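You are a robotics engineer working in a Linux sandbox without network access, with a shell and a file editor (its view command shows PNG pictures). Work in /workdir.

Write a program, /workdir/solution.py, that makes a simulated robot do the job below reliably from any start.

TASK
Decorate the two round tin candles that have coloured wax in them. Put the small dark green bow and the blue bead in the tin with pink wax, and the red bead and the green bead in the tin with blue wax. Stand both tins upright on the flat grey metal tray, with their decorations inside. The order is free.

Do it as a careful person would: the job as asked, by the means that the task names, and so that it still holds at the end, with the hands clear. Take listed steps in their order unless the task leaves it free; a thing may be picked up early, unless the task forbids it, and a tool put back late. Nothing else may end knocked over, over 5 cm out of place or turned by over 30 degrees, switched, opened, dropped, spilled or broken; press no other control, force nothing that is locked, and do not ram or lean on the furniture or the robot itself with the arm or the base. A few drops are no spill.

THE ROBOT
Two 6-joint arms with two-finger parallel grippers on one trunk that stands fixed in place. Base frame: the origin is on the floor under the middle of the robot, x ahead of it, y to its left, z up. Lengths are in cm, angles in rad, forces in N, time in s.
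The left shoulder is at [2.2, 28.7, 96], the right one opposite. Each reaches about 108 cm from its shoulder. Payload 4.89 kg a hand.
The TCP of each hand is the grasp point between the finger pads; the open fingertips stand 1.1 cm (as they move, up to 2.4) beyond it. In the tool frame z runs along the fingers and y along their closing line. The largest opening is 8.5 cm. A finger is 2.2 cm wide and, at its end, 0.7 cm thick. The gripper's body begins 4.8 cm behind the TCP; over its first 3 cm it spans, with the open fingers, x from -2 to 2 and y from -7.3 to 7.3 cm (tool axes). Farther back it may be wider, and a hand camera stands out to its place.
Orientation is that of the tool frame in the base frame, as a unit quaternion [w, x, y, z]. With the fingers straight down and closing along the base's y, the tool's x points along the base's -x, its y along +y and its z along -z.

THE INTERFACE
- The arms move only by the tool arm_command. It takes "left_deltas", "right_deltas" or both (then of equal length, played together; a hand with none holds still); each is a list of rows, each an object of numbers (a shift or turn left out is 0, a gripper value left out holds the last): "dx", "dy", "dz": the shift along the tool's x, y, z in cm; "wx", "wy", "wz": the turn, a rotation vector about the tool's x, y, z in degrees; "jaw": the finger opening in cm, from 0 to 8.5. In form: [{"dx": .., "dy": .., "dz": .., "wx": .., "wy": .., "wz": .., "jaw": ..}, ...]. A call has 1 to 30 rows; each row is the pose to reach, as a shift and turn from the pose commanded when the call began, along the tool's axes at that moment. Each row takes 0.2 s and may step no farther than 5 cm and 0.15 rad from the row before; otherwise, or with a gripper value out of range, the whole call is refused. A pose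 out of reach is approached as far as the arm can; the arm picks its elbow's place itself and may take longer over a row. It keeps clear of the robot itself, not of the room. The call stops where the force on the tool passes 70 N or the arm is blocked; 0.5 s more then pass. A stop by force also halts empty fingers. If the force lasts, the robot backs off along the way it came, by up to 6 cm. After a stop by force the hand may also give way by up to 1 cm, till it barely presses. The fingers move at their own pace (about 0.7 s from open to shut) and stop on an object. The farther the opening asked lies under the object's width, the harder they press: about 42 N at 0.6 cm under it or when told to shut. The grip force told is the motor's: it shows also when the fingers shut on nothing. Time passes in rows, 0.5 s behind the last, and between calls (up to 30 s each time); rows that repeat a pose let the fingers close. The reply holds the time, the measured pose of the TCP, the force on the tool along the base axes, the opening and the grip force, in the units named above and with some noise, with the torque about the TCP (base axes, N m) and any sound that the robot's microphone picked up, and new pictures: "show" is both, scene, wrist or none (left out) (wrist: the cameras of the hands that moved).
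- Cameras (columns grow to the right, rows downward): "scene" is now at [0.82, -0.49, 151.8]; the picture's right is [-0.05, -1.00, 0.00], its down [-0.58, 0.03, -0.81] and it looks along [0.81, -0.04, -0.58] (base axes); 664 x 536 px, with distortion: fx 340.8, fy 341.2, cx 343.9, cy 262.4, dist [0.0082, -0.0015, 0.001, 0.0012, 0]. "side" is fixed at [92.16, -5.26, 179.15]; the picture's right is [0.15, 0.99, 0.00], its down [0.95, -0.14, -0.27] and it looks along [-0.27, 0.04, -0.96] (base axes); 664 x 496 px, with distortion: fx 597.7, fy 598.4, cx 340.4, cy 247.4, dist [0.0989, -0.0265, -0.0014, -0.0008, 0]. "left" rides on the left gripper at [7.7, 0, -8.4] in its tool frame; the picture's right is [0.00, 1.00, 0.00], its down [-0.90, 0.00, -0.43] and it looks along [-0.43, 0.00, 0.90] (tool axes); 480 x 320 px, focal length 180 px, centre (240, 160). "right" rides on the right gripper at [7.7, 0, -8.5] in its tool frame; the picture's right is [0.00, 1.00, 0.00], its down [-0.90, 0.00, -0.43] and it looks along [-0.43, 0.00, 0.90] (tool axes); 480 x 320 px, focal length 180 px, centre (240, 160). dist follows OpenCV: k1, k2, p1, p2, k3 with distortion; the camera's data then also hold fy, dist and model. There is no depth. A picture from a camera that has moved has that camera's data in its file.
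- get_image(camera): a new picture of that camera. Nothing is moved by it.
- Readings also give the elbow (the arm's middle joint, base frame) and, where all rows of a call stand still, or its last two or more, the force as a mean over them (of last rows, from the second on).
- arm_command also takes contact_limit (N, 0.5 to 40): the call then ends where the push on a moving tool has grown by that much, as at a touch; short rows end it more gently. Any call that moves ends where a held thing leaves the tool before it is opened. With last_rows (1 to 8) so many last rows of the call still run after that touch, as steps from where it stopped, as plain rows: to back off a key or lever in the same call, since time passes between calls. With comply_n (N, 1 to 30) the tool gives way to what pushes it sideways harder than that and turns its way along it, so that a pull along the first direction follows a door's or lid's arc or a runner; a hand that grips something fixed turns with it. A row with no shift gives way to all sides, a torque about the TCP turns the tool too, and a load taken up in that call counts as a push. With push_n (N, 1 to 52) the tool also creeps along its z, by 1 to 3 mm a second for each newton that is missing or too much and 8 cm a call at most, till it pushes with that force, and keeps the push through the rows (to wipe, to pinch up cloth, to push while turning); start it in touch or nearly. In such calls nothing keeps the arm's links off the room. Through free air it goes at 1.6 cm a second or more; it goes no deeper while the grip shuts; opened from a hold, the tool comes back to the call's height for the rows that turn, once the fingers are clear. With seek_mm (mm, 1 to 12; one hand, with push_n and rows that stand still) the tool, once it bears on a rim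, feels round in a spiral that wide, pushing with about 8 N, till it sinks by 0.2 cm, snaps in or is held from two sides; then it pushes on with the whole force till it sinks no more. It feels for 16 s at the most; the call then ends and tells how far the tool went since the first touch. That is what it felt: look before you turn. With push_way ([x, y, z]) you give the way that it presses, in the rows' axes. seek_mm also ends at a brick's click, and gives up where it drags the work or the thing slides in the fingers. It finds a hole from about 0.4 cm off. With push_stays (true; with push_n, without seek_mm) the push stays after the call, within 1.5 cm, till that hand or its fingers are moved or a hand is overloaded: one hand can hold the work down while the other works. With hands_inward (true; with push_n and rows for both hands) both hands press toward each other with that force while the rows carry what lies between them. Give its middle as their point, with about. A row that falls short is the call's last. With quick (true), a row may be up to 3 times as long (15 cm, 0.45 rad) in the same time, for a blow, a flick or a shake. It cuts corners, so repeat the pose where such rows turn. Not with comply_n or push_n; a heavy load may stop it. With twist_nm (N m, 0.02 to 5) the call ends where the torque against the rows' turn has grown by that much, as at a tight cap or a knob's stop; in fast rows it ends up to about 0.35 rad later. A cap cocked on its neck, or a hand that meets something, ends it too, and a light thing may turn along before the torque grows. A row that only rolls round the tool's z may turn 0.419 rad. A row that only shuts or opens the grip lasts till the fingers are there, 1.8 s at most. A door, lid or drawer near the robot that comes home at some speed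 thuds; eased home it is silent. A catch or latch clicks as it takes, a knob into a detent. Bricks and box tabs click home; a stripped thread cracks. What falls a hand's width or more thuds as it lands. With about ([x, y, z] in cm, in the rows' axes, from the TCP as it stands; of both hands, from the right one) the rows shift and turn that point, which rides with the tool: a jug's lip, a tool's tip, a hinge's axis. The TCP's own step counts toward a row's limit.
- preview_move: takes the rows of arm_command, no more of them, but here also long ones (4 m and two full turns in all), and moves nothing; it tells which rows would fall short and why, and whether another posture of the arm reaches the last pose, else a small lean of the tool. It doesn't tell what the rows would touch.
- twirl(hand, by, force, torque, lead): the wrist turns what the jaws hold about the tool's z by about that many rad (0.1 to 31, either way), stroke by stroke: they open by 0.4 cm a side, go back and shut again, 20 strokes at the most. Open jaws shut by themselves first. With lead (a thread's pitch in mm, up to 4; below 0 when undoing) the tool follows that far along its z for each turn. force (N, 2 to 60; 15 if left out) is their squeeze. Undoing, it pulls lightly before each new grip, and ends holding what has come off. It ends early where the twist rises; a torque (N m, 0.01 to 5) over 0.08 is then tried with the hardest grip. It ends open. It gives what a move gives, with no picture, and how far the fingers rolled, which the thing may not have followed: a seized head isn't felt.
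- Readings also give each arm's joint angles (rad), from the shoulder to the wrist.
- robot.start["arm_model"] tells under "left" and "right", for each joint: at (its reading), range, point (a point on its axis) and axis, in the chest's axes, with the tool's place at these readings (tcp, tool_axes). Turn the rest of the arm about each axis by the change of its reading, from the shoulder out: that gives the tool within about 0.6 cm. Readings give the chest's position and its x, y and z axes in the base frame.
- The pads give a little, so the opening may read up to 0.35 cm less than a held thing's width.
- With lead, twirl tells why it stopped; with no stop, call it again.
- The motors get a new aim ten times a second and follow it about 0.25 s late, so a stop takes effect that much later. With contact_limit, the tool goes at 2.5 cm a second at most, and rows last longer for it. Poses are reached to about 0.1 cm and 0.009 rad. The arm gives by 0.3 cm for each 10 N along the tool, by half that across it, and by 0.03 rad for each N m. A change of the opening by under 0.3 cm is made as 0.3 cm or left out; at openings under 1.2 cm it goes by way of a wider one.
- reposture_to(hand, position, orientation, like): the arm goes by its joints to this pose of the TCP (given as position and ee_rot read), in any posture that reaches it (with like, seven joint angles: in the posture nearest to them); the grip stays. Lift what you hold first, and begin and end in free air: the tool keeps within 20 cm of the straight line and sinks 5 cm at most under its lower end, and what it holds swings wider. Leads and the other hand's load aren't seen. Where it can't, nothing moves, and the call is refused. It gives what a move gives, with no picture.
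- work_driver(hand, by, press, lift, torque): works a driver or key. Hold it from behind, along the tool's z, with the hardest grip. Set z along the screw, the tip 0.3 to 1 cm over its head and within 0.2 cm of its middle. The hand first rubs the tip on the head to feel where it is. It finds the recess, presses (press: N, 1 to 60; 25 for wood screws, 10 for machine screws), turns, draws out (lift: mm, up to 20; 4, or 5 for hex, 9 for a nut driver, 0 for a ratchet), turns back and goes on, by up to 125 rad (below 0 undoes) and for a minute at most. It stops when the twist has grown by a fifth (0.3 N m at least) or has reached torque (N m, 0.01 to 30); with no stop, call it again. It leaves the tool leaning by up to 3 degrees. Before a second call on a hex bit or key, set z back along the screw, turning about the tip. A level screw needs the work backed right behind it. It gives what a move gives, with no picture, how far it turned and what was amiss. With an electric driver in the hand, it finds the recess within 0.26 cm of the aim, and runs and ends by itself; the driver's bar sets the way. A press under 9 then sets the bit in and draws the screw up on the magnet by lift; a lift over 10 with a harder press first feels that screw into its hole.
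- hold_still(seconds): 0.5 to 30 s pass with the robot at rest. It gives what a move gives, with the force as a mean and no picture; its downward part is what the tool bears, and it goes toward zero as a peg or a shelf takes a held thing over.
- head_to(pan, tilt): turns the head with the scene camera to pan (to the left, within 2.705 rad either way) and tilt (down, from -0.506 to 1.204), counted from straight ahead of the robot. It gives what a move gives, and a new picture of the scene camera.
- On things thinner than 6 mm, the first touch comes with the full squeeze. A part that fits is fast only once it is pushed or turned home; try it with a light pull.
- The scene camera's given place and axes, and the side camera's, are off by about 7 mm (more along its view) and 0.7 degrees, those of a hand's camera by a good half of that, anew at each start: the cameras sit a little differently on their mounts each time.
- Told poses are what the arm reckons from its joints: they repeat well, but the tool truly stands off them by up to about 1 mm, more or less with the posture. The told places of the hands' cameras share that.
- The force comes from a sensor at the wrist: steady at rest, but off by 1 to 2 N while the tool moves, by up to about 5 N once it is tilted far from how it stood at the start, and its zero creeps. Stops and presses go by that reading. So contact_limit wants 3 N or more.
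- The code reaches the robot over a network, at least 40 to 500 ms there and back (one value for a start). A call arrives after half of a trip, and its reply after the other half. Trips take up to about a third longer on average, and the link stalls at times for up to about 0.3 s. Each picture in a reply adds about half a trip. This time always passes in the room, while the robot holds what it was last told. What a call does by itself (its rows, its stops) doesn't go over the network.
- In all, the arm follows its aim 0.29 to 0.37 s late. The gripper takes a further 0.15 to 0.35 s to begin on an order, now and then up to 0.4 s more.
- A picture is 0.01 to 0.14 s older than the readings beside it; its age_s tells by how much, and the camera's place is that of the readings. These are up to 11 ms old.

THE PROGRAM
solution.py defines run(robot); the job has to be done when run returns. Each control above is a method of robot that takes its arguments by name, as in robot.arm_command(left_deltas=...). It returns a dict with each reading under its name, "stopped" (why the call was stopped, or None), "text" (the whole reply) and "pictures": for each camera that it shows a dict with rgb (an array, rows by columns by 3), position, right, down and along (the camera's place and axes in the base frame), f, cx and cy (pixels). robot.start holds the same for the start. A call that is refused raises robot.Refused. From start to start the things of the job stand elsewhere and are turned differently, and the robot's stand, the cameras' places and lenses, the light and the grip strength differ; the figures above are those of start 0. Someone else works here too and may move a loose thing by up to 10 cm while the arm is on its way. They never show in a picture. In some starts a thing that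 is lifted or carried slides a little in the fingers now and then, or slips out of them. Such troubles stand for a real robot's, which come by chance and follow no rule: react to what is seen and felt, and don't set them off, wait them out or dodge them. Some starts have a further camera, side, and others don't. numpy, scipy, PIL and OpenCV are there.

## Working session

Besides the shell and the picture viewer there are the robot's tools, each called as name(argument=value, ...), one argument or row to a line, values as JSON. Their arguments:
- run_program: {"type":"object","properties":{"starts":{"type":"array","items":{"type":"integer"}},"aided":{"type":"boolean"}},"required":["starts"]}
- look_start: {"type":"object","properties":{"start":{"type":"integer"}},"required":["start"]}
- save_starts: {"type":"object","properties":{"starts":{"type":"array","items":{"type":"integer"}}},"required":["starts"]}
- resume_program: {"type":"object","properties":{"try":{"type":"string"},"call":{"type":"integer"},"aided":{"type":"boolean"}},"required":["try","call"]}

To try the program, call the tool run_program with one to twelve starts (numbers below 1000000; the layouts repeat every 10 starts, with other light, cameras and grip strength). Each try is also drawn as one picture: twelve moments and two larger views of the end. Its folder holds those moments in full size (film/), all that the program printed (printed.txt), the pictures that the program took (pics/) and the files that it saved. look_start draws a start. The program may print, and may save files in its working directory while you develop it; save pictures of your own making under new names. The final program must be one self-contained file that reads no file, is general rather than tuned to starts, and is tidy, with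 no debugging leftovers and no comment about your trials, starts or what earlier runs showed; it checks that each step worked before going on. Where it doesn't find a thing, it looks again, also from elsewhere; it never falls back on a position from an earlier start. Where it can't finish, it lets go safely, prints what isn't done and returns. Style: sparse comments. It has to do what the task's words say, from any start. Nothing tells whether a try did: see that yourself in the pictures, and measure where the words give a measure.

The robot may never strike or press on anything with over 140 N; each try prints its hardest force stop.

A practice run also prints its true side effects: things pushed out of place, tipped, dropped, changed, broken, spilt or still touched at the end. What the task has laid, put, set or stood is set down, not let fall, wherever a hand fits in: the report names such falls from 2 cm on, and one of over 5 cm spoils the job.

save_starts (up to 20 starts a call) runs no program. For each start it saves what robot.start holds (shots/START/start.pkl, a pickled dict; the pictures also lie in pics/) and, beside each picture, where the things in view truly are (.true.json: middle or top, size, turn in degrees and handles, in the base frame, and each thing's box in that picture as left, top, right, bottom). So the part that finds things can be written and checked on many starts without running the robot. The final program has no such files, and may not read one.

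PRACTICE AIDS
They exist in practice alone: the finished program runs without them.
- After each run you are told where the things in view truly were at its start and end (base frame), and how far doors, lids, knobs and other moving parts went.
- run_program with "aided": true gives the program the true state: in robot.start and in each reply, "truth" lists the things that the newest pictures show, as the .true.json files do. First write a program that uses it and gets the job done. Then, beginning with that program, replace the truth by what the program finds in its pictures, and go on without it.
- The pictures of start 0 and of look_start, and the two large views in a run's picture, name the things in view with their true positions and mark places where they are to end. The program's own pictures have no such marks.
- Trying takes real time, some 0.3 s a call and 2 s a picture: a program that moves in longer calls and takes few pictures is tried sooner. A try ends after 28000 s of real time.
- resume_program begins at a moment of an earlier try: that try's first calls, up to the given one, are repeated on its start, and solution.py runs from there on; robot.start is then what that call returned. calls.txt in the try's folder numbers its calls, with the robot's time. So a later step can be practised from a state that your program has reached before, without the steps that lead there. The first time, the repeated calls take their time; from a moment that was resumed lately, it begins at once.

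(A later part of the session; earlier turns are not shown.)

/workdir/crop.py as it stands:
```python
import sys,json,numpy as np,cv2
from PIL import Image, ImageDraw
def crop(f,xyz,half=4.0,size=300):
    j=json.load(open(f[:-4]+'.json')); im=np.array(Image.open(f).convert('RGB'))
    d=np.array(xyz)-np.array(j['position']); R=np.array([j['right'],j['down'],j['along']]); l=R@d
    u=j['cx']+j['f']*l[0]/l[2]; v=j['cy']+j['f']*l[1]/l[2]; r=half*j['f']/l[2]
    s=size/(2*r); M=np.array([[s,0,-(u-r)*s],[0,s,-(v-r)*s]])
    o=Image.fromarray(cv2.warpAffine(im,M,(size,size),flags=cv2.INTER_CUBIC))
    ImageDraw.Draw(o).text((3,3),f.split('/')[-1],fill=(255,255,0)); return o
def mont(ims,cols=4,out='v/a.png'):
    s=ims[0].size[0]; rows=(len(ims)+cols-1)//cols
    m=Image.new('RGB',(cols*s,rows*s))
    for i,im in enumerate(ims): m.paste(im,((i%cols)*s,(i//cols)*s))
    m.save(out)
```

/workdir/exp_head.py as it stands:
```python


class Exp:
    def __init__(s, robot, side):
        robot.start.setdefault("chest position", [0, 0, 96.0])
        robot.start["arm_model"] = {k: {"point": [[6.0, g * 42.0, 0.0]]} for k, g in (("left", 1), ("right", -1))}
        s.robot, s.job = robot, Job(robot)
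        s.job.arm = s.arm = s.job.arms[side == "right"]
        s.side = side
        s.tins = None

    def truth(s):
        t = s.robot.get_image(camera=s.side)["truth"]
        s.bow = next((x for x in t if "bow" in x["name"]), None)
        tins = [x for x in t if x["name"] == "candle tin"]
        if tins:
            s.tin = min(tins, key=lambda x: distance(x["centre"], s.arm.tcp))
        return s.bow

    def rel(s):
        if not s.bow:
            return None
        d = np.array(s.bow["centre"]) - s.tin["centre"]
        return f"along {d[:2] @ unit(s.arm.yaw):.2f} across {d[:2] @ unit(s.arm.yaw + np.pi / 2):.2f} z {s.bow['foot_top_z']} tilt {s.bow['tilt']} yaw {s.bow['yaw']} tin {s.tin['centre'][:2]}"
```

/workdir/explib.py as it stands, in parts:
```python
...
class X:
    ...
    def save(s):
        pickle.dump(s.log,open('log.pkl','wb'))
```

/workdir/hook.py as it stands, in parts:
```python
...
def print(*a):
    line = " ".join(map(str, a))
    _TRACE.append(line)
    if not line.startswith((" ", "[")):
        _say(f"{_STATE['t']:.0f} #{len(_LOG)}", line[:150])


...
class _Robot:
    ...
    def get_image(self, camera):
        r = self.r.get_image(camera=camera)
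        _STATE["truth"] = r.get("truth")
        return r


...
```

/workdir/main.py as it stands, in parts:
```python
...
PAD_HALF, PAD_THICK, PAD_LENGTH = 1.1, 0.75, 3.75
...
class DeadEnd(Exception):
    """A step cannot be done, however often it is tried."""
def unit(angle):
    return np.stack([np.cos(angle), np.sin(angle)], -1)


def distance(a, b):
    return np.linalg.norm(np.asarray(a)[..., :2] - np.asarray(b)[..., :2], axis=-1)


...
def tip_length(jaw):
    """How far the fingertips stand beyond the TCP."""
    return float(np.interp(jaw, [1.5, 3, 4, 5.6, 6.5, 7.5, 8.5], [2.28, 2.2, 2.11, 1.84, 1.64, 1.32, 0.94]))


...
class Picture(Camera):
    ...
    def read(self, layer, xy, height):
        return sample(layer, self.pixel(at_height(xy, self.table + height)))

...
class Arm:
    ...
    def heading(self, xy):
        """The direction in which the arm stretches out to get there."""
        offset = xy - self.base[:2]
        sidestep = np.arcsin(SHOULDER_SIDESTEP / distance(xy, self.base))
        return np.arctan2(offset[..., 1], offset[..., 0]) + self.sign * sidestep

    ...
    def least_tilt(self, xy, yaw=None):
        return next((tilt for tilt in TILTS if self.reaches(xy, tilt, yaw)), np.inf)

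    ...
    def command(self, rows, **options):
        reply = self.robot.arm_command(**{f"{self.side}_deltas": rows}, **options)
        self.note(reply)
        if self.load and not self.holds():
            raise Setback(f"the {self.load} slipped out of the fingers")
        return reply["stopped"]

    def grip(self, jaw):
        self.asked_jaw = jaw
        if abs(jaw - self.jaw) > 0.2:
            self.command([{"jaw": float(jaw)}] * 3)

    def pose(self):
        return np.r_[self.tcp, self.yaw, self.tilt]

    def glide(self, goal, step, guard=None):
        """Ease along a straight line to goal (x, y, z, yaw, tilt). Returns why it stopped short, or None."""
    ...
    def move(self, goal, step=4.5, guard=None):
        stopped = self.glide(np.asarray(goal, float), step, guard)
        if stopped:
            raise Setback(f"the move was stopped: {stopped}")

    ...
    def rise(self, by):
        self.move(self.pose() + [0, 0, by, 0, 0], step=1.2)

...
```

resume_program(
  try="040_start2016",
  call=48,
  aided=true,
)

```text
start 2016: the program ran to its end; ended at 166 s after 39 calls; force stops 0; side effects: bow is still touched; picture: runs/042_start2016/film.png
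truly, at the start (base frame, cm): green resin bow middle [75.6, -16.5, 75.2], turned 169.0 degrees; candle tin middle [90.6, -0.2, 76.3], turned -127.0 degrees; blue glass bead middle [69.1, -5.1, 75.7], turned -52.0 degrees; cooling tray middle [74.2, 20.6, 75.6], turned -70.0 degrees; red glass bead middle [75.8, -21.1, 75.7], turned 83.0 degrees; candle tin middle [96.2, -27.4, 76.3], turned 90.0 degrees; green glass bead middle [82.1, -13.3, 75.6], turned 98.0 degrees; cream glass bead middle [78.0, -25.0, 75.5], turned -90.0 degrees; kitchen scale tare button middle [93.9, 27.5, 76.9], slid to -0.0 (shut 0.0, open 0.2)
truly, at the end (base frame, cm): green resin bow middle [90.6, 0.6, 80.8], turned -162.0 degrees; candle tin middle [90.6, 0.2, 76.3], turned -129.0 degrees; blue glass bead middle [69.1, -5.1, 75.7], turned -52.0 degrees; cooling tray middle [74.2, 20.6, 75.6], turned -70.0 degrees; candle tin middle [96.2, -27.4, 76.3], turned 90.0 degrees; green glass bead middle [82.1, -13.3, 75.6], turned 98.0 degrees; glue gun plug middle [101.3, 3.2, 75.7], turned -70.0 degrees; orange socket button middle [109.4, 1.7, 78.1], slid to -0.0 (shut 0.0, open 0.3); red socket button middle [109.0, -3.9, 78.1], slid to -0.0 (shut 0.0, open 0.3); glue gun cord middle [107.6, -7.7, 76.3]; green socket button middle [108.5, -9.6, 78.1], slid to -0.0 (shut 0.0, open 0.3); power strip middle [110.4, -9.2, 76.5], turned -95.0 degrees; yellow socket button middle [108.1, -15.2, 78.1], slid to -0.0 (shut 0.0, open 0.3); glue gun middle [117.2, -2.9, 78.0], turned -104.0 degrees; glue gun trigger middle [117.2, -0.8, 78.3], turned to -0.0 degrees (shut 0.0, open 20.0); kitchen scale tare button middle [93.9, 27.5, 76.9], slid to -0.0 (shut 0.0, open 0.2)
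truly, parts that move: kitchen scale tare button slides from 0 (shut) to 2 (open) mm: -0 at the start, -0 to -0 on the way, -0 at the end; red socket button slides from 0 (shut) to 3 (open) mm: -0 at the start, -0 to -0 on the way, -0 at the end; orange socket button slides from 0 (shut) to 3 (open) mm: -0 at the start, -0 to -0 on the way, -0 at the end; green socket button slides from 0 (shut) to 3 (open) mm: -0 at the start, -0 to -0 on the way, -0 at the end; yellow socket button slides from 0 (shut) to 3 (open) mm: -0 at the start, -0 to -0 on the way, -0 at the end; blue socket button slides from 0 (shut) to 3 (open) mm: -0 at the start, -0 to -0 on the way, -0 at the end; glue gun trigger turns from 0 (shut) to 20 (open) degrees: -0 at the start, -0 to -0 on the way, -0 at the end
start along 0.19 across -0.06 z [76.5, 77.4] tilt 12 yaw -162.0 tin [90.6, -0.2] [90.29 -0.32 79.03  0.31  0.21]
0 0 False True sank 0.27 along 0.29 across -0.09 z [76.2, 77.1] tilt 12 yaw -162.0 tin [90.6, -0.2]
0.3 0 False True sank 0.20 along 0.51 across -0.06 z [76.3, 77.2] tilt 12 yaw -162.0 tin [90.6, -0.2]
0.6 0 False True sank 0.04 along 0.73 across -0.02 z [76.3, 77.2] tilt 10 yaw -162.0 tin [90.7, -0.2]
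0.9 0 False True sank 0.00 along 1.04 across -0.02 z [76.4, 77.2] tilt 10 yaw -162.0 tin [90.7, -0.2]
-0.6 0 False True sank 0.22 along -0.41 across 0.03 z [76.1, 77.0] tilt 10 yaw -162.0 tin [90.7, -0.2]
-1.0 0 False True sank 0.28 along -0.63 across -0.00 z [76.1, 76.9] tilt 10 yaw -162.0 tin [90.5, -0.3]
0 0.4 False True sank 0.17 along 0.06 across 0.51 z [76.2, 77.1] tilt 10 yaw -162.0 tin [90.8, -0.3]
0 -0.4 False True sank 0.16 along 0.13 across -0.25 z [76.2, 77.1] tilt 10 yaw -162.0 tin [90.8, -0.3]
0 0.8 False True sank 0.16 along 0.12 across 0.38 z [76.2, 77.1] tilt 10 yaw -162.0 tin [90.6, 0.2]
end along 0.12 across 0.38 z [80.4, 81.2] tilt 10 yaw -162.0 tin [90.6, 0.2]
```

```bash
cd /workdir && ls runs/041_start2016/pics runs/042_start2016/pics | grep png | tr '\n' ' ' && python3 - <<'E'
from crop import *
import glob
a=[crop(f,(90.6,-0.2,76.6),4.5) for f in sorted(glob.glob('runs/041_start2016/pics/*right.png'))[-7:]]
a+=[crop(f,(90.6,-0.2,76.6),4.5) for f in sorted(glob.glob('runs/042_start2016/pics/*right.png'))[-11:][::2][:5]]
mont(a)
E
```

```text
067_right.png 069_right.png 071_right.png 073_right.png 075_right.png 078_right.png 080_right.png 068_right.png 072_right.png 077_right.png 082_right.png 086_right.png 091_right.png 096_right.png 100_right.png 105_right.png 110_right.png 113_right.png 
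```

View /workdir/v/a.png

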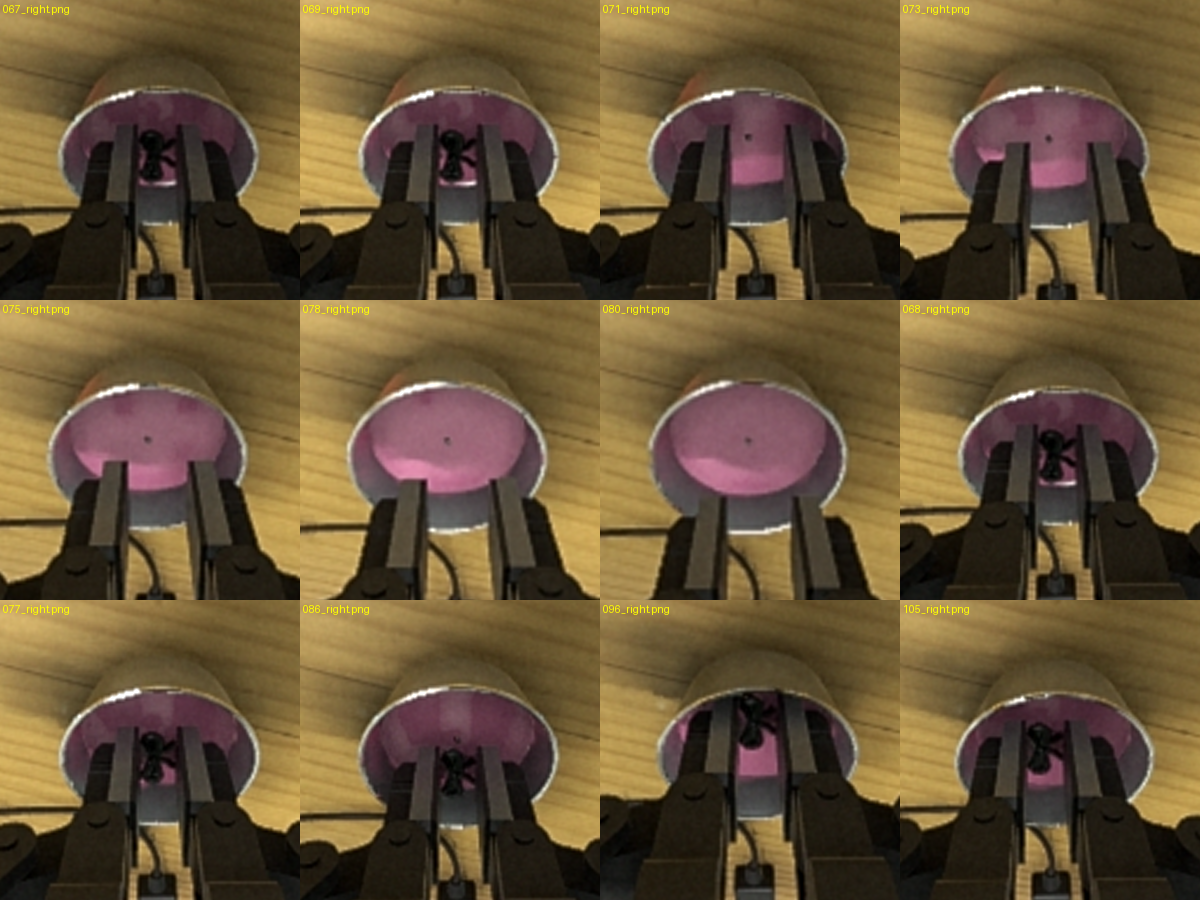

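```bash
cd /workdir && cat > e2.py <<'E'


def run(robot):
    import os
    rng = np.random.default_rng(int.from_bytes(os.urandom(4), "little"))
    e = Exp(robot, "right"); arm = e.arm
    arm.asked_jaw = 0
    p = arm.pose(); d = rng.uniform(-1, 1, 3) * [0.12, 0.12, 0.04]
    p[:3] += d
    arm.glide(p, 0.3)
    e.truth(); print("before", d.round(2), e.rel())
    arm.grip(arm.jaw + 0.4)
    arm.rise(5)
    e.truth(); print("after", e.rel())
    arm.move([42, -52, 100, 0, 0]); e.truth()
E
cat main.py exp_head.py e2.py > solution.py
```

```text
(no output)
```

resume_program(
  try="040_start2016",
  call=48,
  aided=true,
)

```text
start 2016: the program ran to its end; ended at 124 s after 7 calls; force stops 0; side effects: none; picture: runs/043_start2016/film.png
truly, at the start (base frame, cm): green resin bow middle [75.6, -16.5, 75.2], turned 169.0 degrees; candle tin middle [90.6, -0.2, 76.3], turned -127.0 degrees; blue glass bead middle [69.1, -5.1, 75.7], turned -52.0 degrees; cooling tray middle [74.2, 20.6, 75.6], turned -70.0 degrees; red glass bead middle [75.8, -21.1, 75.7], turned 83.0 degrees; candle tin middle [96.2, -27.4, 76.3], turned 90.0 degrees; green glass bead middle [82.1, -13.3, 75.6], turned 98.0 degrees; cream glass bead middle [78.0, -25.0, 75.5], turned -90.0 degrees; kitchen scale tare button middle [93.9, 27.5, 76.9], slid to -0.0 (shut 0.0, open 0.2)
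truly, at the end (base frame, cm): candle tin middle [90.9, -0.1, 76.3], turned -127.0 degrees; blue glass bead middle [69.1, -5.1, 75.7], turned -52.0 degrees; cooling tray middle [74.2, 20.6, 75.6], turned -70.0 degrees; candle tin middle [96.2, -27.4, 76.3], turned 90.0 degrees; green glass bead middle [82.1, -13.3, 75.6], turned 98.0 degrees
truly, parts that move: kitchen scale tare button slides from 0 (shut) to 2 (open) mm: -0 at the start, -0 to -0 on the way, -0 at the end; red socket button slides from 0 (shut) to 3 (open) mm: -0 at the start, -0 to -0 on the way, -0 at the end; orange socket button slides from 0 (shut) to 3 (open) mm: -0 at the start, -0 to -0 on the way, -0 at the end; green socket button slides from 0 (shut) to 3 (open) mm: -0 at the start, -0 to -0 on the way, -0 at the end; yellow socket button slides from 0 (shut) to 3 (open) mm: -0 at the start, -0 to -0 on the way, -0 at the end; blue socket button slides from 0 (shut) to 3 (open) mm: -0 at the start, -0 to -0 on the way, -0 at the end; glue gun trigger turns from 0 (shut) to 20 (open) degrees: -0 at the start, -0 to -0 on the way, -0 at the end
before [ 0.05 -0.03  0.02] along 0.19 across -0.06 z [76.5, 77.4] tilt 12 yaw -162.0 tin [90.6, -0.2]
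after None
```

resume_program(
  try="040_start2016",
  call=48,
  aided=true,
)

```text
start 2016: the program ran to its end; ended at 124 s after 7 calls; force stops 0; side effects: none; picture: runs/044_start2016/film.png
truly, at the start (base frame, cm): green resin bow middle [75.6, -16.5, 75.2], turned 169.0 degrees; candle tin middle [90.6, -0.2, 76.3], turned -127.0 degrees; blue glass bead middle [69.1, -5.1, 75.7], turned -52.0 degrees; cooling tray middle [74.2, 20.6, 75.6], turned -70.0 degrees; red glass bead middle [75.8, -21.1, 75.7], turned 83.0 degrees; candle tin middle [96.2, -27.4, 76.3], turned 90.0 degrees; green glass bead middle [82.1, -13.3, 75.6], turned 98.0 degrees; cream glass bead middle [78.0, -25.0, 75.5], turned -90.0 degrees; kitchen scale tare button middle [93.9, 27.5, 76.9], slid to -0.0 (shut 0.0, open 0.2)
truly, at the end (base frame, cm): candle tin middle [90.6, -0.3, 76.3], turned -126.0 degrees; blue glass bead middle [69.1, -5.1, 75.7], turned -52.0 degrees; cooling tray middle [74.2, 20.6, 75.6], turned -70.0 degrees; candle tin middle [96.2, -27.4, 76.3], turned 90.0 degrees; green glass bead middle [82.1, -13.3, 75.6], turned 98.0 degrees
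truly, parts that move: kitchen scale tare button slides from 0 (shut) to 2 (open) mm: -0 at the start, -0 to -0 on the way, -0 at the end; red socket button slides from 0 (shut) to 3 (open) mm: -0 at the start, -0 to -0 on the way, -0 at the end; orange socket button slides from 0 (shut) to 3 (open) mm: -0 at the start, -0 to -0 on the way, -0 at the end; green socket button slides from 0 (shut) to 3 (open) mm: -0 at the start, -0 to -0 on the way, -0 at the end; yellow socket button slides from 0 (shut) to 3 (open) mm: -0 at the start, -0 to -0 on the way, -0 at the end; blue socket button slides from 0 (shut) to 3 (open) mm: -0 at the start, -0 to -0 on the way, -0 at the end; glue gun trigger turns from 0 (shut) to 20 (open) degrees: -0 at the start, -0 to -0 on the way, -0 at the end
before [-0.01 -0.11  0.03] along 0.25 across -0.19 z [76.5, 77.4] tilt 12 yaw -162.0 tin [90.6, -0.2]
after along 0.26 across -0.50 z [75.4, 76.7] tilt 62 yaw -150.0 tin [90.6, -0.3]
```

resume_program(
  try="040_start2016",
  call=48,
  aided=true,
)

```text
start 2016: the program ran to its end; ended at 124 s after 7 calls; force stops 0; side effects: none; picture: runs/045_start2016/film.png
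truly, at the start (base frame, cm): green resin bow middle [75.6, -16.5, 75.2], turned 169.0 degrees; candle tin middle [90.6, -0.2, 76.3], turned -127.0 degrees; blue glass bead middle [69.1, -5.1, 75.7], turned -52.0 degrees; cooling tray middle [74.2, 20.6, 75.6], turned -70.0 degrees; red glass bead middle [75.8, -21.1, 75.7], turned 83.0 degrees; candle tin middle [96.2, -27.4, 76.3], turned 90.0 degrees; green glass bead middle [82.1, -13.3, 75.6], turned 98.0 degrees; cream glass bead middle [78.0, -25.0, 75.5], turned -90.0 degrees; kitchen scale tare button middle [93.9, 27.5, 76.9], slid to -0.0 (shut 0.0, open 0.2)
truly, at the end (base frame, cm): candle tin middle [90.6, -0.3, 76.3], turned -126.0 degrees; blue glass bead middle [69.1, -5.1, 75.7], turned -52.0 degrees; cooling tray middle [74.2, 20.6, 75.6], turned -70.0 degrees; candle tin middle [96.2, -27.4, 76.3], turned 90.0 degrees; green glass bead middle [82.1, -13.3, 75.6], turned 98.0 degrees
truly, parts that move: kitchen scale tare button slides from 0 (shut) to 2 (open) mm: -0 at the start, -0 to -0 on the way, -0 at the end; red socket button slides from 0 (shut) to 3 (open) mm: -0 at the start, -0 to -0 on the way, -0 at the end; orange socket button slides from 0 (shut) to 3 (open) mm: -0 at the start, -0 to -0 on the way, -0 at the end; green socket button slides from 0 (shut) to 3 (open) mm: -0 at the start, -0 to -0 on the way, -0 at the end; yellow socket button slides from 0 (shut) to 3 (open) mm: -0 at the start, -0 to -0 on the way, -0 at the end; blue socket button slides from 0 (shut) to 3 (open) mm: -0 at the start, -0 to -0 on the way, -0 at the end; glue gun trigger turns from 0 (shut) to 20 (open) degrees: -0 at the start, -0 to -0 on the way, -0 at the end
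before [ 0.05 -0.06 -0.01] along 0.25 across -0.19 z [76.5, 77.4] tilt 12 yaw -162.0 tin [90.6, -0.2]
after along 0.26 across -0.50 z [75.4, 76.7] tilt 64 yaw -150.0 tin [90.6, -0.3]
```

resume_program(
  try="040_start2016",
  call=48,
  aided=true,
)

```text
start 2016: the program ran to its end; ended at 124 s after 7 calls; force stops 0; side effects: none; picture: runs/046_start2016/film.png
truly, at the start (base frame, cm): green resin bow middle [75.6, -16.5, 75.2], turned 169.0 degrees; candle tin middle [90.6, -0.2, 76.3], turned -127.0 degrees; blue glass bead middle [69.1, -5.1, 75.7], turned -52.0 degrees; cooling tray middle [74.2, 20.6, 75.6], turned -70.0 degrees; red glass bead middle [75.8, -21.1, 75.7], turned 83.0 degrees; candle tin middle [96.2, -27.4, 76.3], turned 90.0 degrees; green glass bead middle [82.1, -13.3, 75.6], turned 98.0 degrees; cream glass bead middle [78.0, -25.0, 75.5], turned -90.0 degrees; kitchen scale tare button middle [93.9, 27.5, 76.9], slid to -0.0 (shut 0.0, open 0.2)
truly, at the end (base frame, cm): candle tin middle [90.6, -0.2, 76.3], turned -127.0 degrees; blue glass bead middle [69.1, -5.1, 75.7], turned -52.0 degrees; cooling tray middle [74.2, 20.6, 75.6], turned -70.0 degrees; candle tin middle [96.2, -27.4, 76.3], turned 90.0 degrees; green glass bead middle [82.1, -13.3, 75.6], turned 98.0 degrees
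truly, parts that move: kitchen scale tare button slides from 0 (shut) to 2 (open) mm: -0 at the start, -0 to -0 on the way, -0 at the end; red socket button slides from 0 (shut) to 3 (open) mm: -0 at the start, -0 to -0 on the way, -0 at the end; orange socket button slides from 0 (shut) to 3 (open) mm: -0 at the start, -0 to -0 on the way, -0 at the end; green socket button slides from 0 (shut) to 3 (open) mm: -0 at the start, -0 to -0 on the way, -0 at the end; yellow socket button slides from 0 (shut) to 3 (open) mm: -0 at the start, -0 to -0 on the way, -0 at the end; blue socket button slides from 0 (shut) to 3 (open) mm: -0 at the start, -0 to -0 on the way, -0 at the end; glue gun trigger turns from 0 (shut) to 20 (open) degrees: -0 at the start, -0 to -0 on the way, -0 at the end
before [-0.    0.12  0.03] along 0.22 across 0.03 z [76.5, 77.4] tilt 12 yaw -162.0 tin [90.6, -0.2]
after along 0.63 across 0.32 z [75.1, 77.2] tilt 47 yaw -176.0 tin [90.6, -0.2]
```

```bash
cd /workdir && python3 - <<'E'
from crop import *
import glob
def near(run,xy):
    out=[]
    for f in sorted(glob.glob(f'runs/{run}/pics/*t.png')):
        j=json.load(open(f[:-4]+'.json')); p=np.array(j['position'])
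        if p[2]<93 and np.linalg.norm(p[:2]-xy)<10: out.append(f)
    return out
a=[crop(f,(78.0,14.8,76.9),3.5) for f in near('040_start2017',(78,14.8))[-2:]]
a+=[crop(f,(71.7,33.3,76.9),3.5) for f in near('040_start2019',(71.7,33.3))[-2:]]
a+=[crop('runs/041_start2016/pics/069_right.png',(90.8,-0.2,76.9),1.6), crop('runs/042_start2016/pics/113_right.png',(90.6,0.6,80.8),1.6),crop('runs/040_start2016/pics/047_right.png',(75.6,-16.5,75.2),1.6),crop('runs/040_start2016/pics/044_right.png',(75.6,-16.5,75.2),1.6)]
for i in range(4,8):
    x=np.array(a[i]).astype(float)/255; a[i]=Image.fromarray((x**0.45*255).astype(np.uint8))
for r in ('044','045','046'):
    f=sorted(glob.glob(f'runs/{r}_start2016/pics/*right.png'))[-2]; a.append(crop(f,(90.6,-0.2,76.5),3.5))
mont(a)
E
```

```text
(no output)
```

View /workdir/v/a.png

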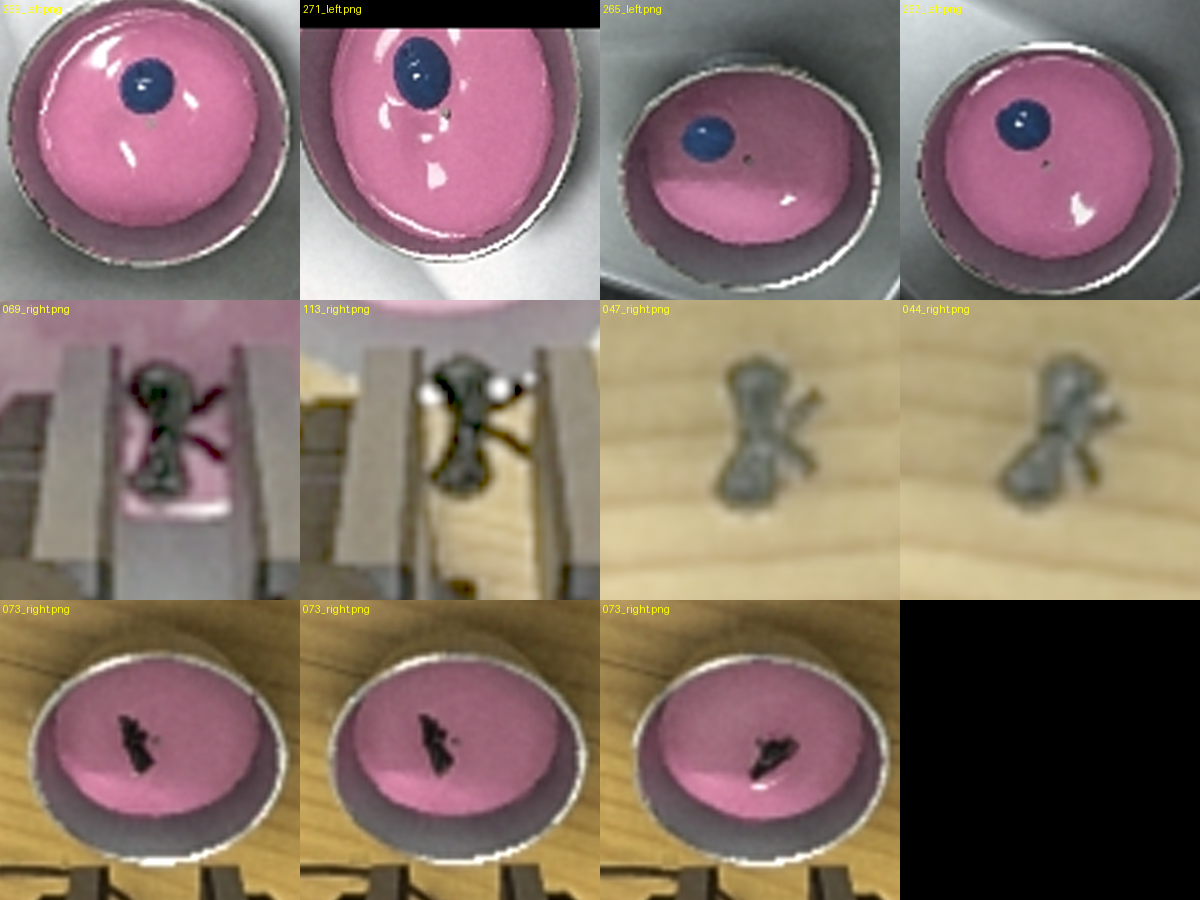

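```bash
cd /workdir && cat > e3.py <<'E'


def over(xy, height, yaw, tilt, jaw, depth=0.7):
    z = 75.0 + height + tip_length(jaw) * np.cos(tilt) + PAD_HALF * abs(np.sin(tilt))
    return np.r_[np.asarray(xy)[:2] - depth * np.sin(tilt) * unit(yaw), z, yaw, tilt]


SITE, DUMP = np.array([70.0, -42.0]), np.array([84.0, -38.0])


class Rig(Exp):
    def look(s):
        arm = s.arm
        for x, y, t in ((80, -38, 0), (70, -30, 0), (88, -45, 0.2), (88, -20, 0.2), (70, -55, 0), (84, 0, 0.2)):
            arm.move([x, y, 93, 0, t])
            t = s.robot.get_image(camera=s.side)["truth"]
            s.bow = next((x for x in t if "bow" in x["name"]), None)
            tins = [x for x in t if x["name"] == "candle tin" and distance(x["centre"], s.tin_xy) < 4]
            if tins:
                s.tin = tins[0]; s.tin_xy = np.array(s.tin["centre"][:2])
            if s.bow:
                return
        raise DeadEnd("bow lost")

    def dump(s, tilt=-0.75):
        arm, xy = s.arm, s.tin_xy
        arm.grip(8.0)
        yaw = arm.heading(xy)
        arm.move(over(xy, 5, yaw, tilt, 5.6))
        arm.move(over(xy, 0.4, yaw, tilt, 5.6), step=1.5)
        arm.grip(4.6)
        arm.move(np.r_[DUMP, 88.5, 0, tilt])
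        arm.move(np.r_[DUMP, 88.5, 0, 1.5])
        arm.command([{"dz": 0.0}])
        arm.move(np.r_[DUMP, 88.5, 0, tilt])
        arm.move(over(SITE, 3, arm.heading(SITE), tilt, 5.6))
        arm.move(over(SITE, 0.4, arm.heading(SITE), tilt, 5.6), step=1.0)
        arm.grip(8.0)
        arm.rise(6)
        s.tin_xy = SITE

    def take_bow(s):
        arm = s.arm
        for k in range(8):
            s.look()
            xy = np.array(s.bow["centre"][:2])
            if distance(xy, s.tin_xy) < 2.8:
                s.dump(); continue
            if distance(xy, s.tin_xy) < 6:
                s.dump(); print("  near tin")
            head = arm.heading(xy)
            yaw = head + (np.radians(s.bow["yaw"]) - head + np.pi / 2) % np.pi - np.pi / 2
            tilt = arm.least_tilt(xy, yaw)
            edge = np.ptp(s.bow["foot_top_z"]) > 0.8
            arm.grip(3.2)
            arm.move(over(xy, 3.6, yaw, tilt, 1.2))
            if edge:
                arm.grip(0)
                side = unit(yaw + np.pi / 2)
                arm.move(over(xy + 1.8 * side, 3.6, yaw, tilt, 1.2))
                arm.move(over(xy + 1.8 * side, 0.85, yaw, tilt, 1.2), step=1.5)
                arm.move(over(xy - 0.3 * side, 0.85, yaw, tilt, 1.2), step=2)
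                arm.rise(5); continue
            arm.move(over(xy, 0.1, yaw, tilt, 1.2), step=1.5)
            arm.move(over(xy, 0.1, yaw, tilt, 1.2))
            arm.grip(0)
            arm.rise(4)
            if 1.0 < arm.jaw < 1.5:
                return
            arm.grip(3.2)
        raise DeadEnd("no grip")

    def release(s, along, across, height, tilt, by=0.4):
        arm = s.arm
        yaw = arm.heading(s.tin_xy) + s.rng.uniform(-0.8, 0.8)
        xy = s.tin_xy + along * unit(yaw) + across * unit(yaw + np.pi / 2)
        arm.move(over(xy, 3.6, yaw, tilt, arm.jaw, 2.0))
        arm.move(over(xy, 3.6, yaw, tilt, arm.jaw, 2.0))
        goal = over(xy, height, yaw, tilt, arm.jaw, 2.0)
        touched = arm.glide(goal, step=0.3, guard=3)
        if touched:
            arm.rise(0.08)
        short = arm.tcp[2] - goal[2]
        s.truth()
        if not s.bow:
            return
        b0, t0 = np.array(s.bow["centre"]), np.array(s.tin["centre"])
        d = (b0 - t0)[:2]
        foot, tl = s.bow["foot_top_z"][0] - 75, s.bow["tilt"]
        arm.grip(arm.jaw + by)
        arm.rise(6)
        s.truth()
        moved = distance(s.tin["centre"], t0)
        s.tin_xy = np.array(s.tin["centre"][:2])
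        r = distance(s.bow["centre"], s.tin_xy) if s.bow else 99
        line = (f"al {d @ unit(yaw):5.2f} ac {d @ unit(yaw + np.pi / 2):5.2f} (aim {along:5.2f} {across:5.2f} h {height}) foot {foot:.1f} tilt {tl:2.0f} "
                f"short {short:.2f}{'T' if touched else ' '} -> r {r:.1f} top {s.bow['foot_top_z'][1] - 75 if s.bow else 0:.1f} "
                f"z {s.bow['centre'][2] - 75 if s.bow else 0:.1f} moved {moved:.2f} {'JUMP' if r > 2.8 else ''}")
        open("rig.txt", "a").write(line + "\n")
        return r


def rig(robot, trials, plan):
    import os
    e = Rig(robot, "right"); arm = e.arm
    e.rng = np.random.default_rng(int.from_bytes(os.urandom(4), "little"))
    arm.asked_jaw = 0
    arm.move(arm.pose() + [0, 0.15, 0, 0, 0])
    arm.grip(arm.jaw + 0.4); arm.rise(6)
    e.truth(); e.tin_xy = np.array(e.tin["centre"][:2])
    arm.grip(8.0); yaw = arm.heading(e.tin_xy)
    arm.move(over(e.tin_xy, 4, yaw, 0.2, 5.6)); arm.move(over(e.tin_xy, 0.4, yaw, 0.2, 5.6), step=1)
    arm.grip(4.6); arm.rise(5)
    arm.move(over(SITE, 5, arm.heading(SITE), 0.2, 5.6)); arm.move(over(SITE, 0.4, arm.heading(SITE), 0.2, 5.6), step=1)
    arm.grip(8); arm.rise(6)
    e.tin_xy = SITE
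    n = jumps = 0
    try:
        for k in range(trials):
            e.take_bow()
            r = e.release(*plan(e.rng))
            if r is not None:
                n += 1; jumps += r > 2.8
                if r <= 2.8:
                    e.dump()
    except Exception as error:
        print("ended", repr(error)[:200])
    print(n, "trials", jumps, "jumps")
E
cat > plan.py <<'E'


def run(robot):
    rig(robot, 4, lambda g: (g.uniform(0, 0.4), g.uniform(-0.1, 0.1), 1.4, g.choice([0, 0.1, 0.2])))
E
cat main.py exp_head.py e3.py plan.py > solution.py
```

```text
(no output)
```

resume_program(
  try="040_start2016",
  call=48,
  aided=true,
)

```text
start 2016: the program ran to its end; ended at 150 s after 19 calls; force stops 0; side effects: tin is still touched; picture: runs/047_start2016/film.png
truly, at the start (base frame, cm): green resin bow middle [75.6, -16.5, 75.2], turned 169.0 degrees; candle tin middle [90.6, -0.2, 76.3], turned -127.0 degrees; blue glass bead middle [69.1, -5.1, 75.7], turned -52.0 degrees; cooling tray middle [74.2, 20.6, 75.6], turned -70.0 degrees; red glass bead middle [75.8, -21.1, 75.7], turned 83.0 degrees; candle tin middle [96.2, -27.4, 76.3], turned 90.0 degrees; green glass bead middle [82.1, -13.3, 75.6], turned 98.0 degrees; cream glass bead middle [78.0, -25.0, 75.5], turned -90.0 degrees; kitchen scale tare button middle [93.9, 27.5, 76.9], slid to -0.0 (shut 0.0, open 0.2)
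truly, at the end (base frame, cm): green resin bow middle [78.8, -39.4, 82.9], turned 141.0 degrees; candle tin middle [78.1, -39.6, 83.0], turned -155.0 degrees; blue glass bead middle [69.1, -5.1, 75.7], turned -52.0 degrees; cooling tray middle [74.2, 20.6, 75.6], turned -70.0 degrees; red glass bead middle [75.8, -21.1, 75.7], turned 83.0 degrees; candle tin middle [96.2, -27.4, 76.3], turned 90.0 degrees; green glass bead middle [82.1, -13.3, 75.6], turned 98.0 degrees; cream glass bead middle [78.0, -25.0, 75.5], turned -90.0 degrees; hot plate dial middle [102.5, -47.1, 77.8], turned to 0.0 degrees (shut 0.0, open 243.0); candle tin middle [102.5, -56.2, 76.3], turned -90.0 degrees; steel stirring spoon middle [107.8, -43.9, 85.8], turned 28.0 degrees; steel melting pot middle [106.9, -42.1, 85.0], turned -97.0 degrees; hot plate middle [111.0, -43.4, 78.5], turned -91.0 degrees; candle tin middle [100.9, -62.8, 76.3], turned -90.0 degrees; blue socket button middle [107.6, -20.8, 78.1], slid to -0.0 (shut 0.0, open 0.3); hot plate plug middle [111.2, -23.0, 79.1], turned -95.0 degrees
truly, parts that move: kitchen scale tare button slides from 0 (shut) to 2 (open) mm: -0 at the start, -0 to -0 on the way, -0 at the end; red socket button slides from 0 (shut) to 3 (open) mm: -0 at the start, -0 to -0 on the way, -0 at the end; orange socket button slides from 0 (shut) to 3 (open) mm: -0 at the start, -0 to -0 on the way, -0 at the end; green socket button slides from 0 (shut) to 3 (open) mm: -0 at the start, -0 to -0 on the way, -0 at the end; yellow socket button slides from 0 (shut) to 3 (open) mm: -0 at the start, -0 to -0 on the way, -0 at the end; blue socket button slides from 0 (shut) to 3 (open) mm: -0 at the start, -0 to -0 on the way, -0 at the end; glue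 gun trigger turns from 0 (shut) to 20 (open) degrees: -0 at the start, -0 to -0 on the way, -0 at the end; hot plate dial turns from 0 (shut) to 243 (open) degrees: 0 at the start, 0 to 0 on the way, 0 at the end
ended Setback('the arm fell short')
0 trials 0 jumps
```

```bash
cd /workdir && python3 - <<'E'
s=open('e3.py').read()
s=s.replace("""        arm.move(np.r_[DUMP, 88.5, 0, tilt])
        arm.move(np.r_[DUMP, 88.5, 0, 1.5])
        arm.command([{"dz": 0.0}])
        arm.move(np.r_[DUMP, 88.5, 0, tilt])
        arm.move(over(SITE, 3, arm.heading(SITE), tilt, 5.6))
""","""        arm.move(np.r_[SITE, 87.5, 0, tilt])
        arm.move(np.r_[DUMP, 88.5, 0, 1.5])
        arm.command([{"dz": 0.0}])
        arm.move(over(SITE, 9, arm.heading(SITE), tilt, 5.6))
""").replace("np.array([70.0, -42.0]), np.array([84.0, -38.0])","np.array([68.0, -42.0]), np.array([84.0, -40.0])")
open('e3.py','w').write(s)
E
cat main.py exp_head.py e3.py plan.py > solution.py
```

```text
(no output)
```

resume_program(
  try="040_start2016",
  call=48,
  aided=true,
)

```text
start 2016: the program ran to its end; ended at 191 s after 37 calls; force stops 0; side effects: none; picture: runs/048_start2016/film.png
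truly, at the start (base frame, cm): green resin bow middle [75.6, -16.5, 75.2], turned 169.0 degrees; candle tin middle [90.6, -0.2, 76.3], turned -127.0 degrees; blue glass bead middle [69.1, -5.1, 75.7], turned -52.0 degrees; cooling tray middle [74.2, 20.6, 75.6], turned -70.0 degrees; red glass bead middle [75.8, -21.1, 75.7], turned 83.0 degrees; candle tin middle [96.2, -27.4, 76.3], turned 90.0 degrees; green glass bead middle [82.1, -13.3, 75.6], turned 98.0 degrees; cream glass bead middle [78.0, -25.0, 75.5], turned -90.0 degrees; kitchen scale tare button middle [93.9, 27.5, 76.9], slid to -0.0 (shut 0.0, open 0.2)
truly, at the end (base frame, cm): candle tin middle [68.0, -42.0, 76.3], turned -165.0 degrees; blue glass bead middle [69.1, -5.1, 75.7], turned -52.0 degrees; cooling tray middle [74.2, 20.6, 75.6], turned -70.0 degrees; red glass bead middle [75.8, -21.1, 75.7], turned 83.0 degrees; candle tin middle [96.2, -27.4, 76.3], turned 90.0 degrees; green glass bead middle [82.1, -13.3, 75.6], turned 98.0 degrees; glue gun plug middle [101.3, 3.2, 75.7], turned -70.0 degrees; red socket button middle [109.0, -3.9, 78.1], slid to -0.0 (shut 0.0, open 0.3); orange socket button middle [109.4, 1.7, 78.1], slid to -0.0 (shut 0.0, open 0.3); glue gun cord middle [107.6, -7.7, 76.3]; green socket button middle [108.5, -9.6, 78.1], slid to -0.0 (shut 0.0, open 0.3); cream glass bead middle [78.0, -25.0, 75.5], turned -90.0 degrees; yellow socket button middle [108.1, -15.2, 78.1], slid to -0.0 (shut 0.0, open 0.3); power strip middle [110.4, -9.2, 76.5], turned -95.0 degrees; kitchen scale tare button middle [93.9, 27.5, 76.9], slid to -0.0 (shut 0.0, open 0.2); blue socket button middle [107.6, -20.8, 78.1], slid to -0.0 (shut 0.0, open 0.3)
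truly, parts that move: kitchen scale tare button slides from 0 (shut) to 2 (open) mm: -0 at the start, -0 to -0 on the way, -0 at the end; red socket button slides from 0 (shut) to 3 (open) mm: -0 at the start, -0 to -0 on the way, -0 at the end; orange socket button slides from 0 (shut) to 3 (open) mm: -0 at the start, -0 to -0 on the way, -0 at the end; green socket button slides from 0 (shut) to 3 (open) mm: -0 at the start, -0 to -0 on the way, -0 at the end; yellow socket button slides from 0 (shut) to 3 (open) mm: -0 at the start, -0 to -0 on the way, -0 at the end; blue socket button slides from 0 (shut) to 3 (open) mm: -0 at the start, -0 to -0 on the way, -0 at the end; glue gun trigger turns from 0 (shut) to 20 (open) degrees: -0 at the start, -0 to -0 on the way, -0 at the end; hot plate dial turns from 0 (shut) to 243 (open) degrees: 0 at the start, 0 to 0 on the way, 0 at the end
ended DeadEnd('bow lost')
0 trials 0 jumps
```

```bash
cd /workdir; cat runs/048*/rig.txt
```

```text
cat: 'runs/048*/rig.txt': No such file or directory
```

View /workdir/runs/048_start2016/film.png

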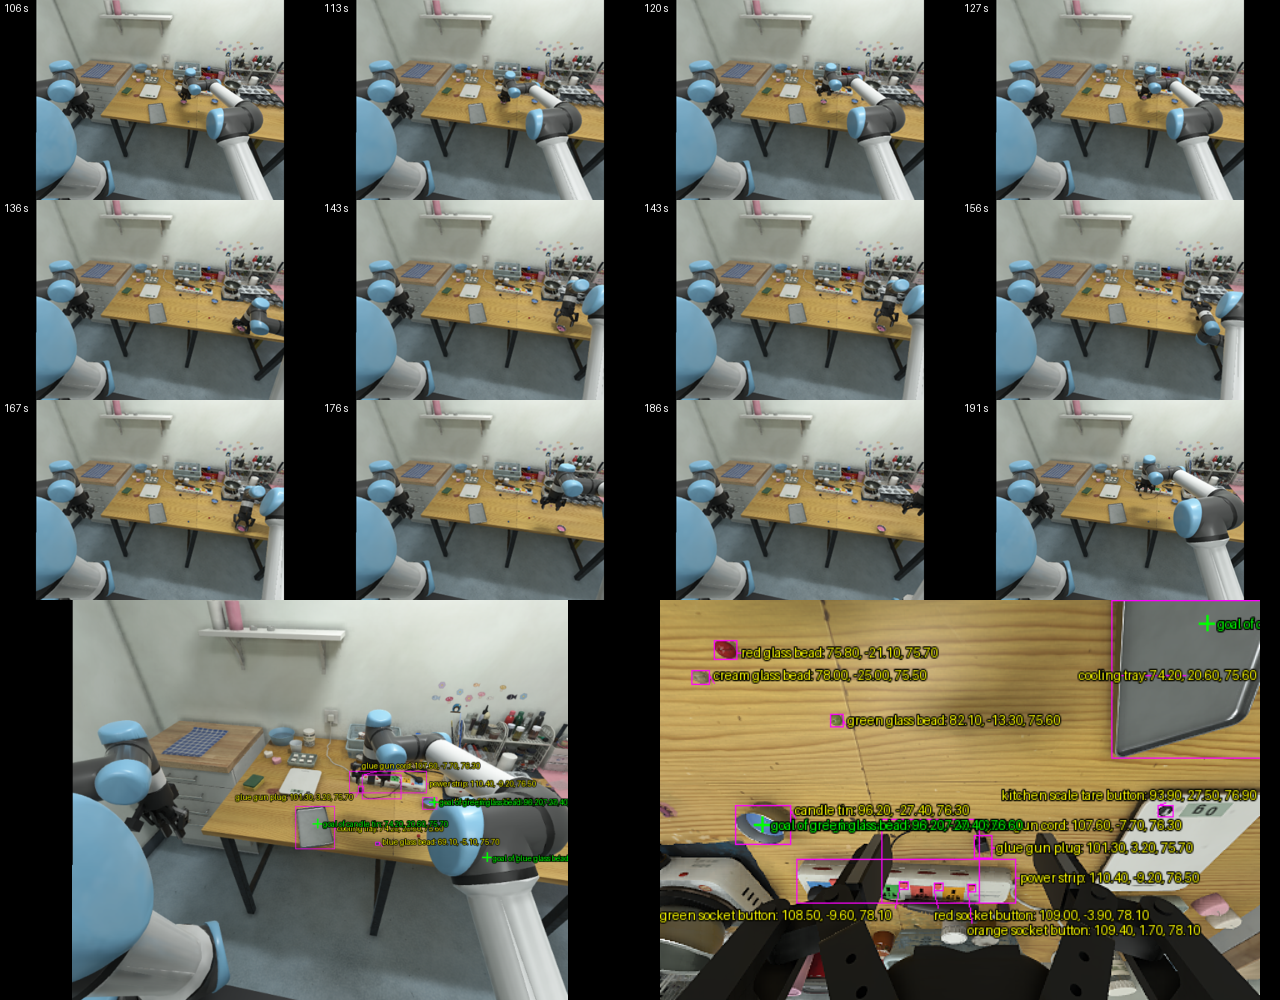

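```bash
cd /workdir && python3 - <<'E'
import glob,json
from PIL import Image, ImageDraw
fs=[f for f in sorted(glob.glob('runs/048_start2016/pics/*right.png'))][-6:-2]
m=Image.new('RGB',(2*480,2*320))
for i,f in enumerate(fs):
    im=Image.open(f).convert('RGB'); j=json.load(open(f[:-4]+'.json'))
    ImageDraw.Draw(im).text((3,3),f.split('/')[-1]+' '+str(j['position']),fill=(255,255,0))
    m.paste(im,((i%2)*480,(i//2)*320))
m.save('v/a.png')
E
```

```text
(no output)
```

View /workdir/v/a.png

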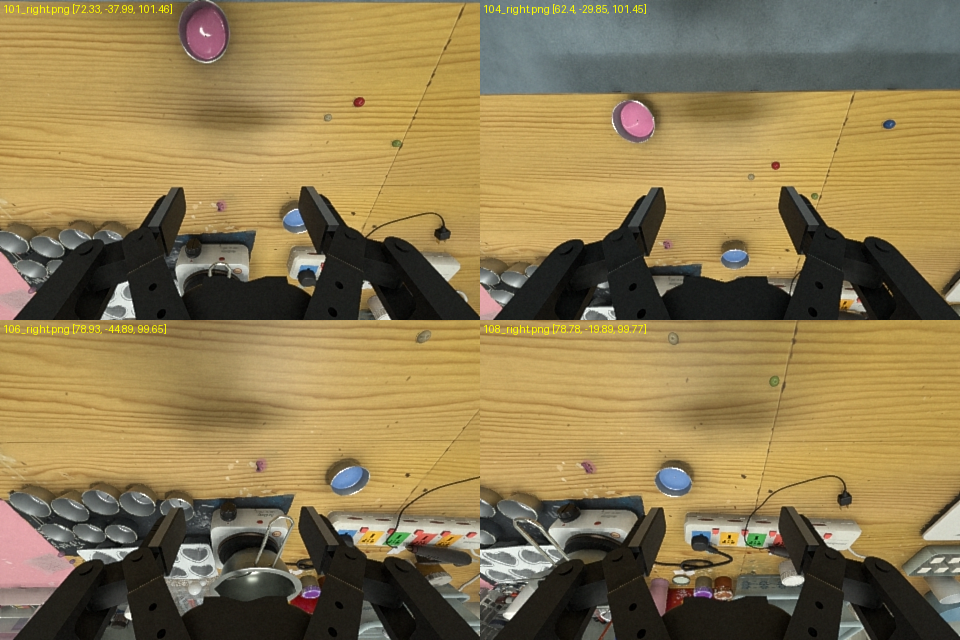

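```bash
cd /workdir && python3 - <<'E'
s=open('e3.py').read()
s=s.replace("""        arm.move(np.r_[DUMP, 88.5, 0, 1.5])
        arm.command([{"dz": 0.0}])
""","""        arm.move(np.r_[DUMP, 88.5, 0, 1.55])
        if s.watch:
            for k in range(3):
                s.truth(); print("dump", s.bow and s.bow["centre"], s.tin["centre"], s.tin["tilt"], arm.jaw)
        for k in range(2):
            arm.command([{"dx": 0.0}, {"dx": 6.0}, {"dx": -2.0}, {"dx": 6.0}, {"dx": -2.0}, {"dx": 0.0}, {"dx": 0.0}], quick=True)
            if s.watch:
                s.truth(); print("shaken", s.bow and s.bow["centre"], s.tin["centre"], s.tin["tilt"])
""").replace("class Rig(Exp):\n","class Rig(Exp):\n    watch = True\n\n").replace("88.5, 0, 1.55","92, 0, 1.55")
open('e3.py','w').write(s)
E
sed -i 's/rig(robot, 4/rig(robot, 1/' plan.py; cat main.py exp_head.py e3.py plan.py > solution.py
```

```text
(no output)
```

resume_program(
  try="040_start2016",
  call=48,
  aided=true,
)

```text
start 2016: the program ran to its end; ended at 197 s after 43 calls; force stops 0; side effects: none; picture: runs/049_start2016/film.png
truly, at the start (base frame, cm): green resin bow middle [75.6, -16.5, 75.2], turned 169.0 degrees; candle tin middle [90.6, -0.2, 76.3], turned -127.0 degrees; blue glass bead middle [69.1, -5.1, 75.7], turned -52.0 degrees; cooling tray middle [74.2, 20.6, 75.6], turned -70.0 degrees; red glass bead middle [75.8, -21.1, 75.7], turned 83.0 degrees; candle tin middle [96.2, -27.4, 76.3], turned 90.0 degrees; green glass bead middle [82.1, -13.3, 75.6], turned 98.0 degrees; cream glass bead middle [78.0, -25.0, 75.5], turned -90.0 degrees; kitchen scale tare button middle [93.9, 27.5, 76.9], slid to -0.0 (shut 0.0, open 0.2)
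truly, at the end (base frame, cm): candle tin middle [68.3, -41.6, 76.3], turned -166.0 degrees; blue glass bead middle [69.1, -5.1, 75.7], turned -52.0 degrees; cooling tray middle [74.2, 20.6, 75.6], turned -70.0 degrees; red glass bead middle [75.8, -21.1, 75.7], turned 83.0 degrees; candle tin middle [96.2, -27.4, 76.3], turned 90.0 degrees; green glass bead middle [82.1, -13.3, 75.6], turned 98.0 degrees; glue gun plug middle [101.3, 3.2, 75.7], turned -70.0 degrees; red socket button middle [109.0, -3.9, 78.1], slid to -0.0 (shut 0.0, open 0.3); orange socket button middle [109.4, 1.7, 78.1], slid to -0.0 (shut 0.0, open 0.3); glue gun cord middle [107.6, -7.7, 76.3]; green socket button middle [108.5, -9.6, 78.1], slid to -0.0 (shut 0.0, open 0.3); cream glass bead middle [78.0, -25.0, 75.5], turned -90.0 degrees; yellow socket button middle [108.1, -15.2, 78.1], slid to -0.0 (shut 0.0, open 0.3); power strip middle [110.4, -9.2, 76.5], turned -95.0 degrees; kitchen scale tare button middle [93.9, 27.5, 76.9], slid to -0.0 (shut 0.0, open 0.2); blue socket button middle [107.6, -20.8, 78.1], slid to -0.0 (shut 0.0, open 0.3)
truly, parts that move: kitchen scale tare button slides from 0 (shut) to 2 (open) mm: -0 at the start, -0 to -0 on the way, -0 at the end; red socket button slides from 0 (shut) to 3 (open) mm: -0 at the start, -0 to -0 on the way, -0 at the end; orange socket button slides from 0 (shut) to 3 (open) mm: -0 at the start, -0 to -0 on the way, -0 at the end; green socket button slides from 0 (shut) to 3 (open) mm: -0 at the start, -0 to -0 on the way, -0 at the end; yellow socket button slides from 0 (shut) to 3 (open) mm: -0 at the start, -0 to -0 on the way, -0 at the end; blue socket button slides from 0 (shut) to 3 (open) mm: -0 at the start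, -0 to -0 on the way, -0 at the end; glue gun trigger turns from 0 (shut) to 20 (open) degrees: -0 at the start, -0 to -0 on the way, -0 at the end; hot plate dial turns from 0 (shut) to 243 (open) degrees: 0 at the start, 0 to 0 on the way, 0 at the end
dump None [85.0, -39.9, 92.7] 129 5.44
dump None [85.0, -39.9, 92.7] 129 5.44
dump None [85.0, -39.9, 92.7] 129 5.44
shaken None [84.9, -39.9, 92.8] 129
shaken None [84.8, -39.8, 92.6] 128
ended DeadEnd('bow lost')
0 trials 0 jumps
```

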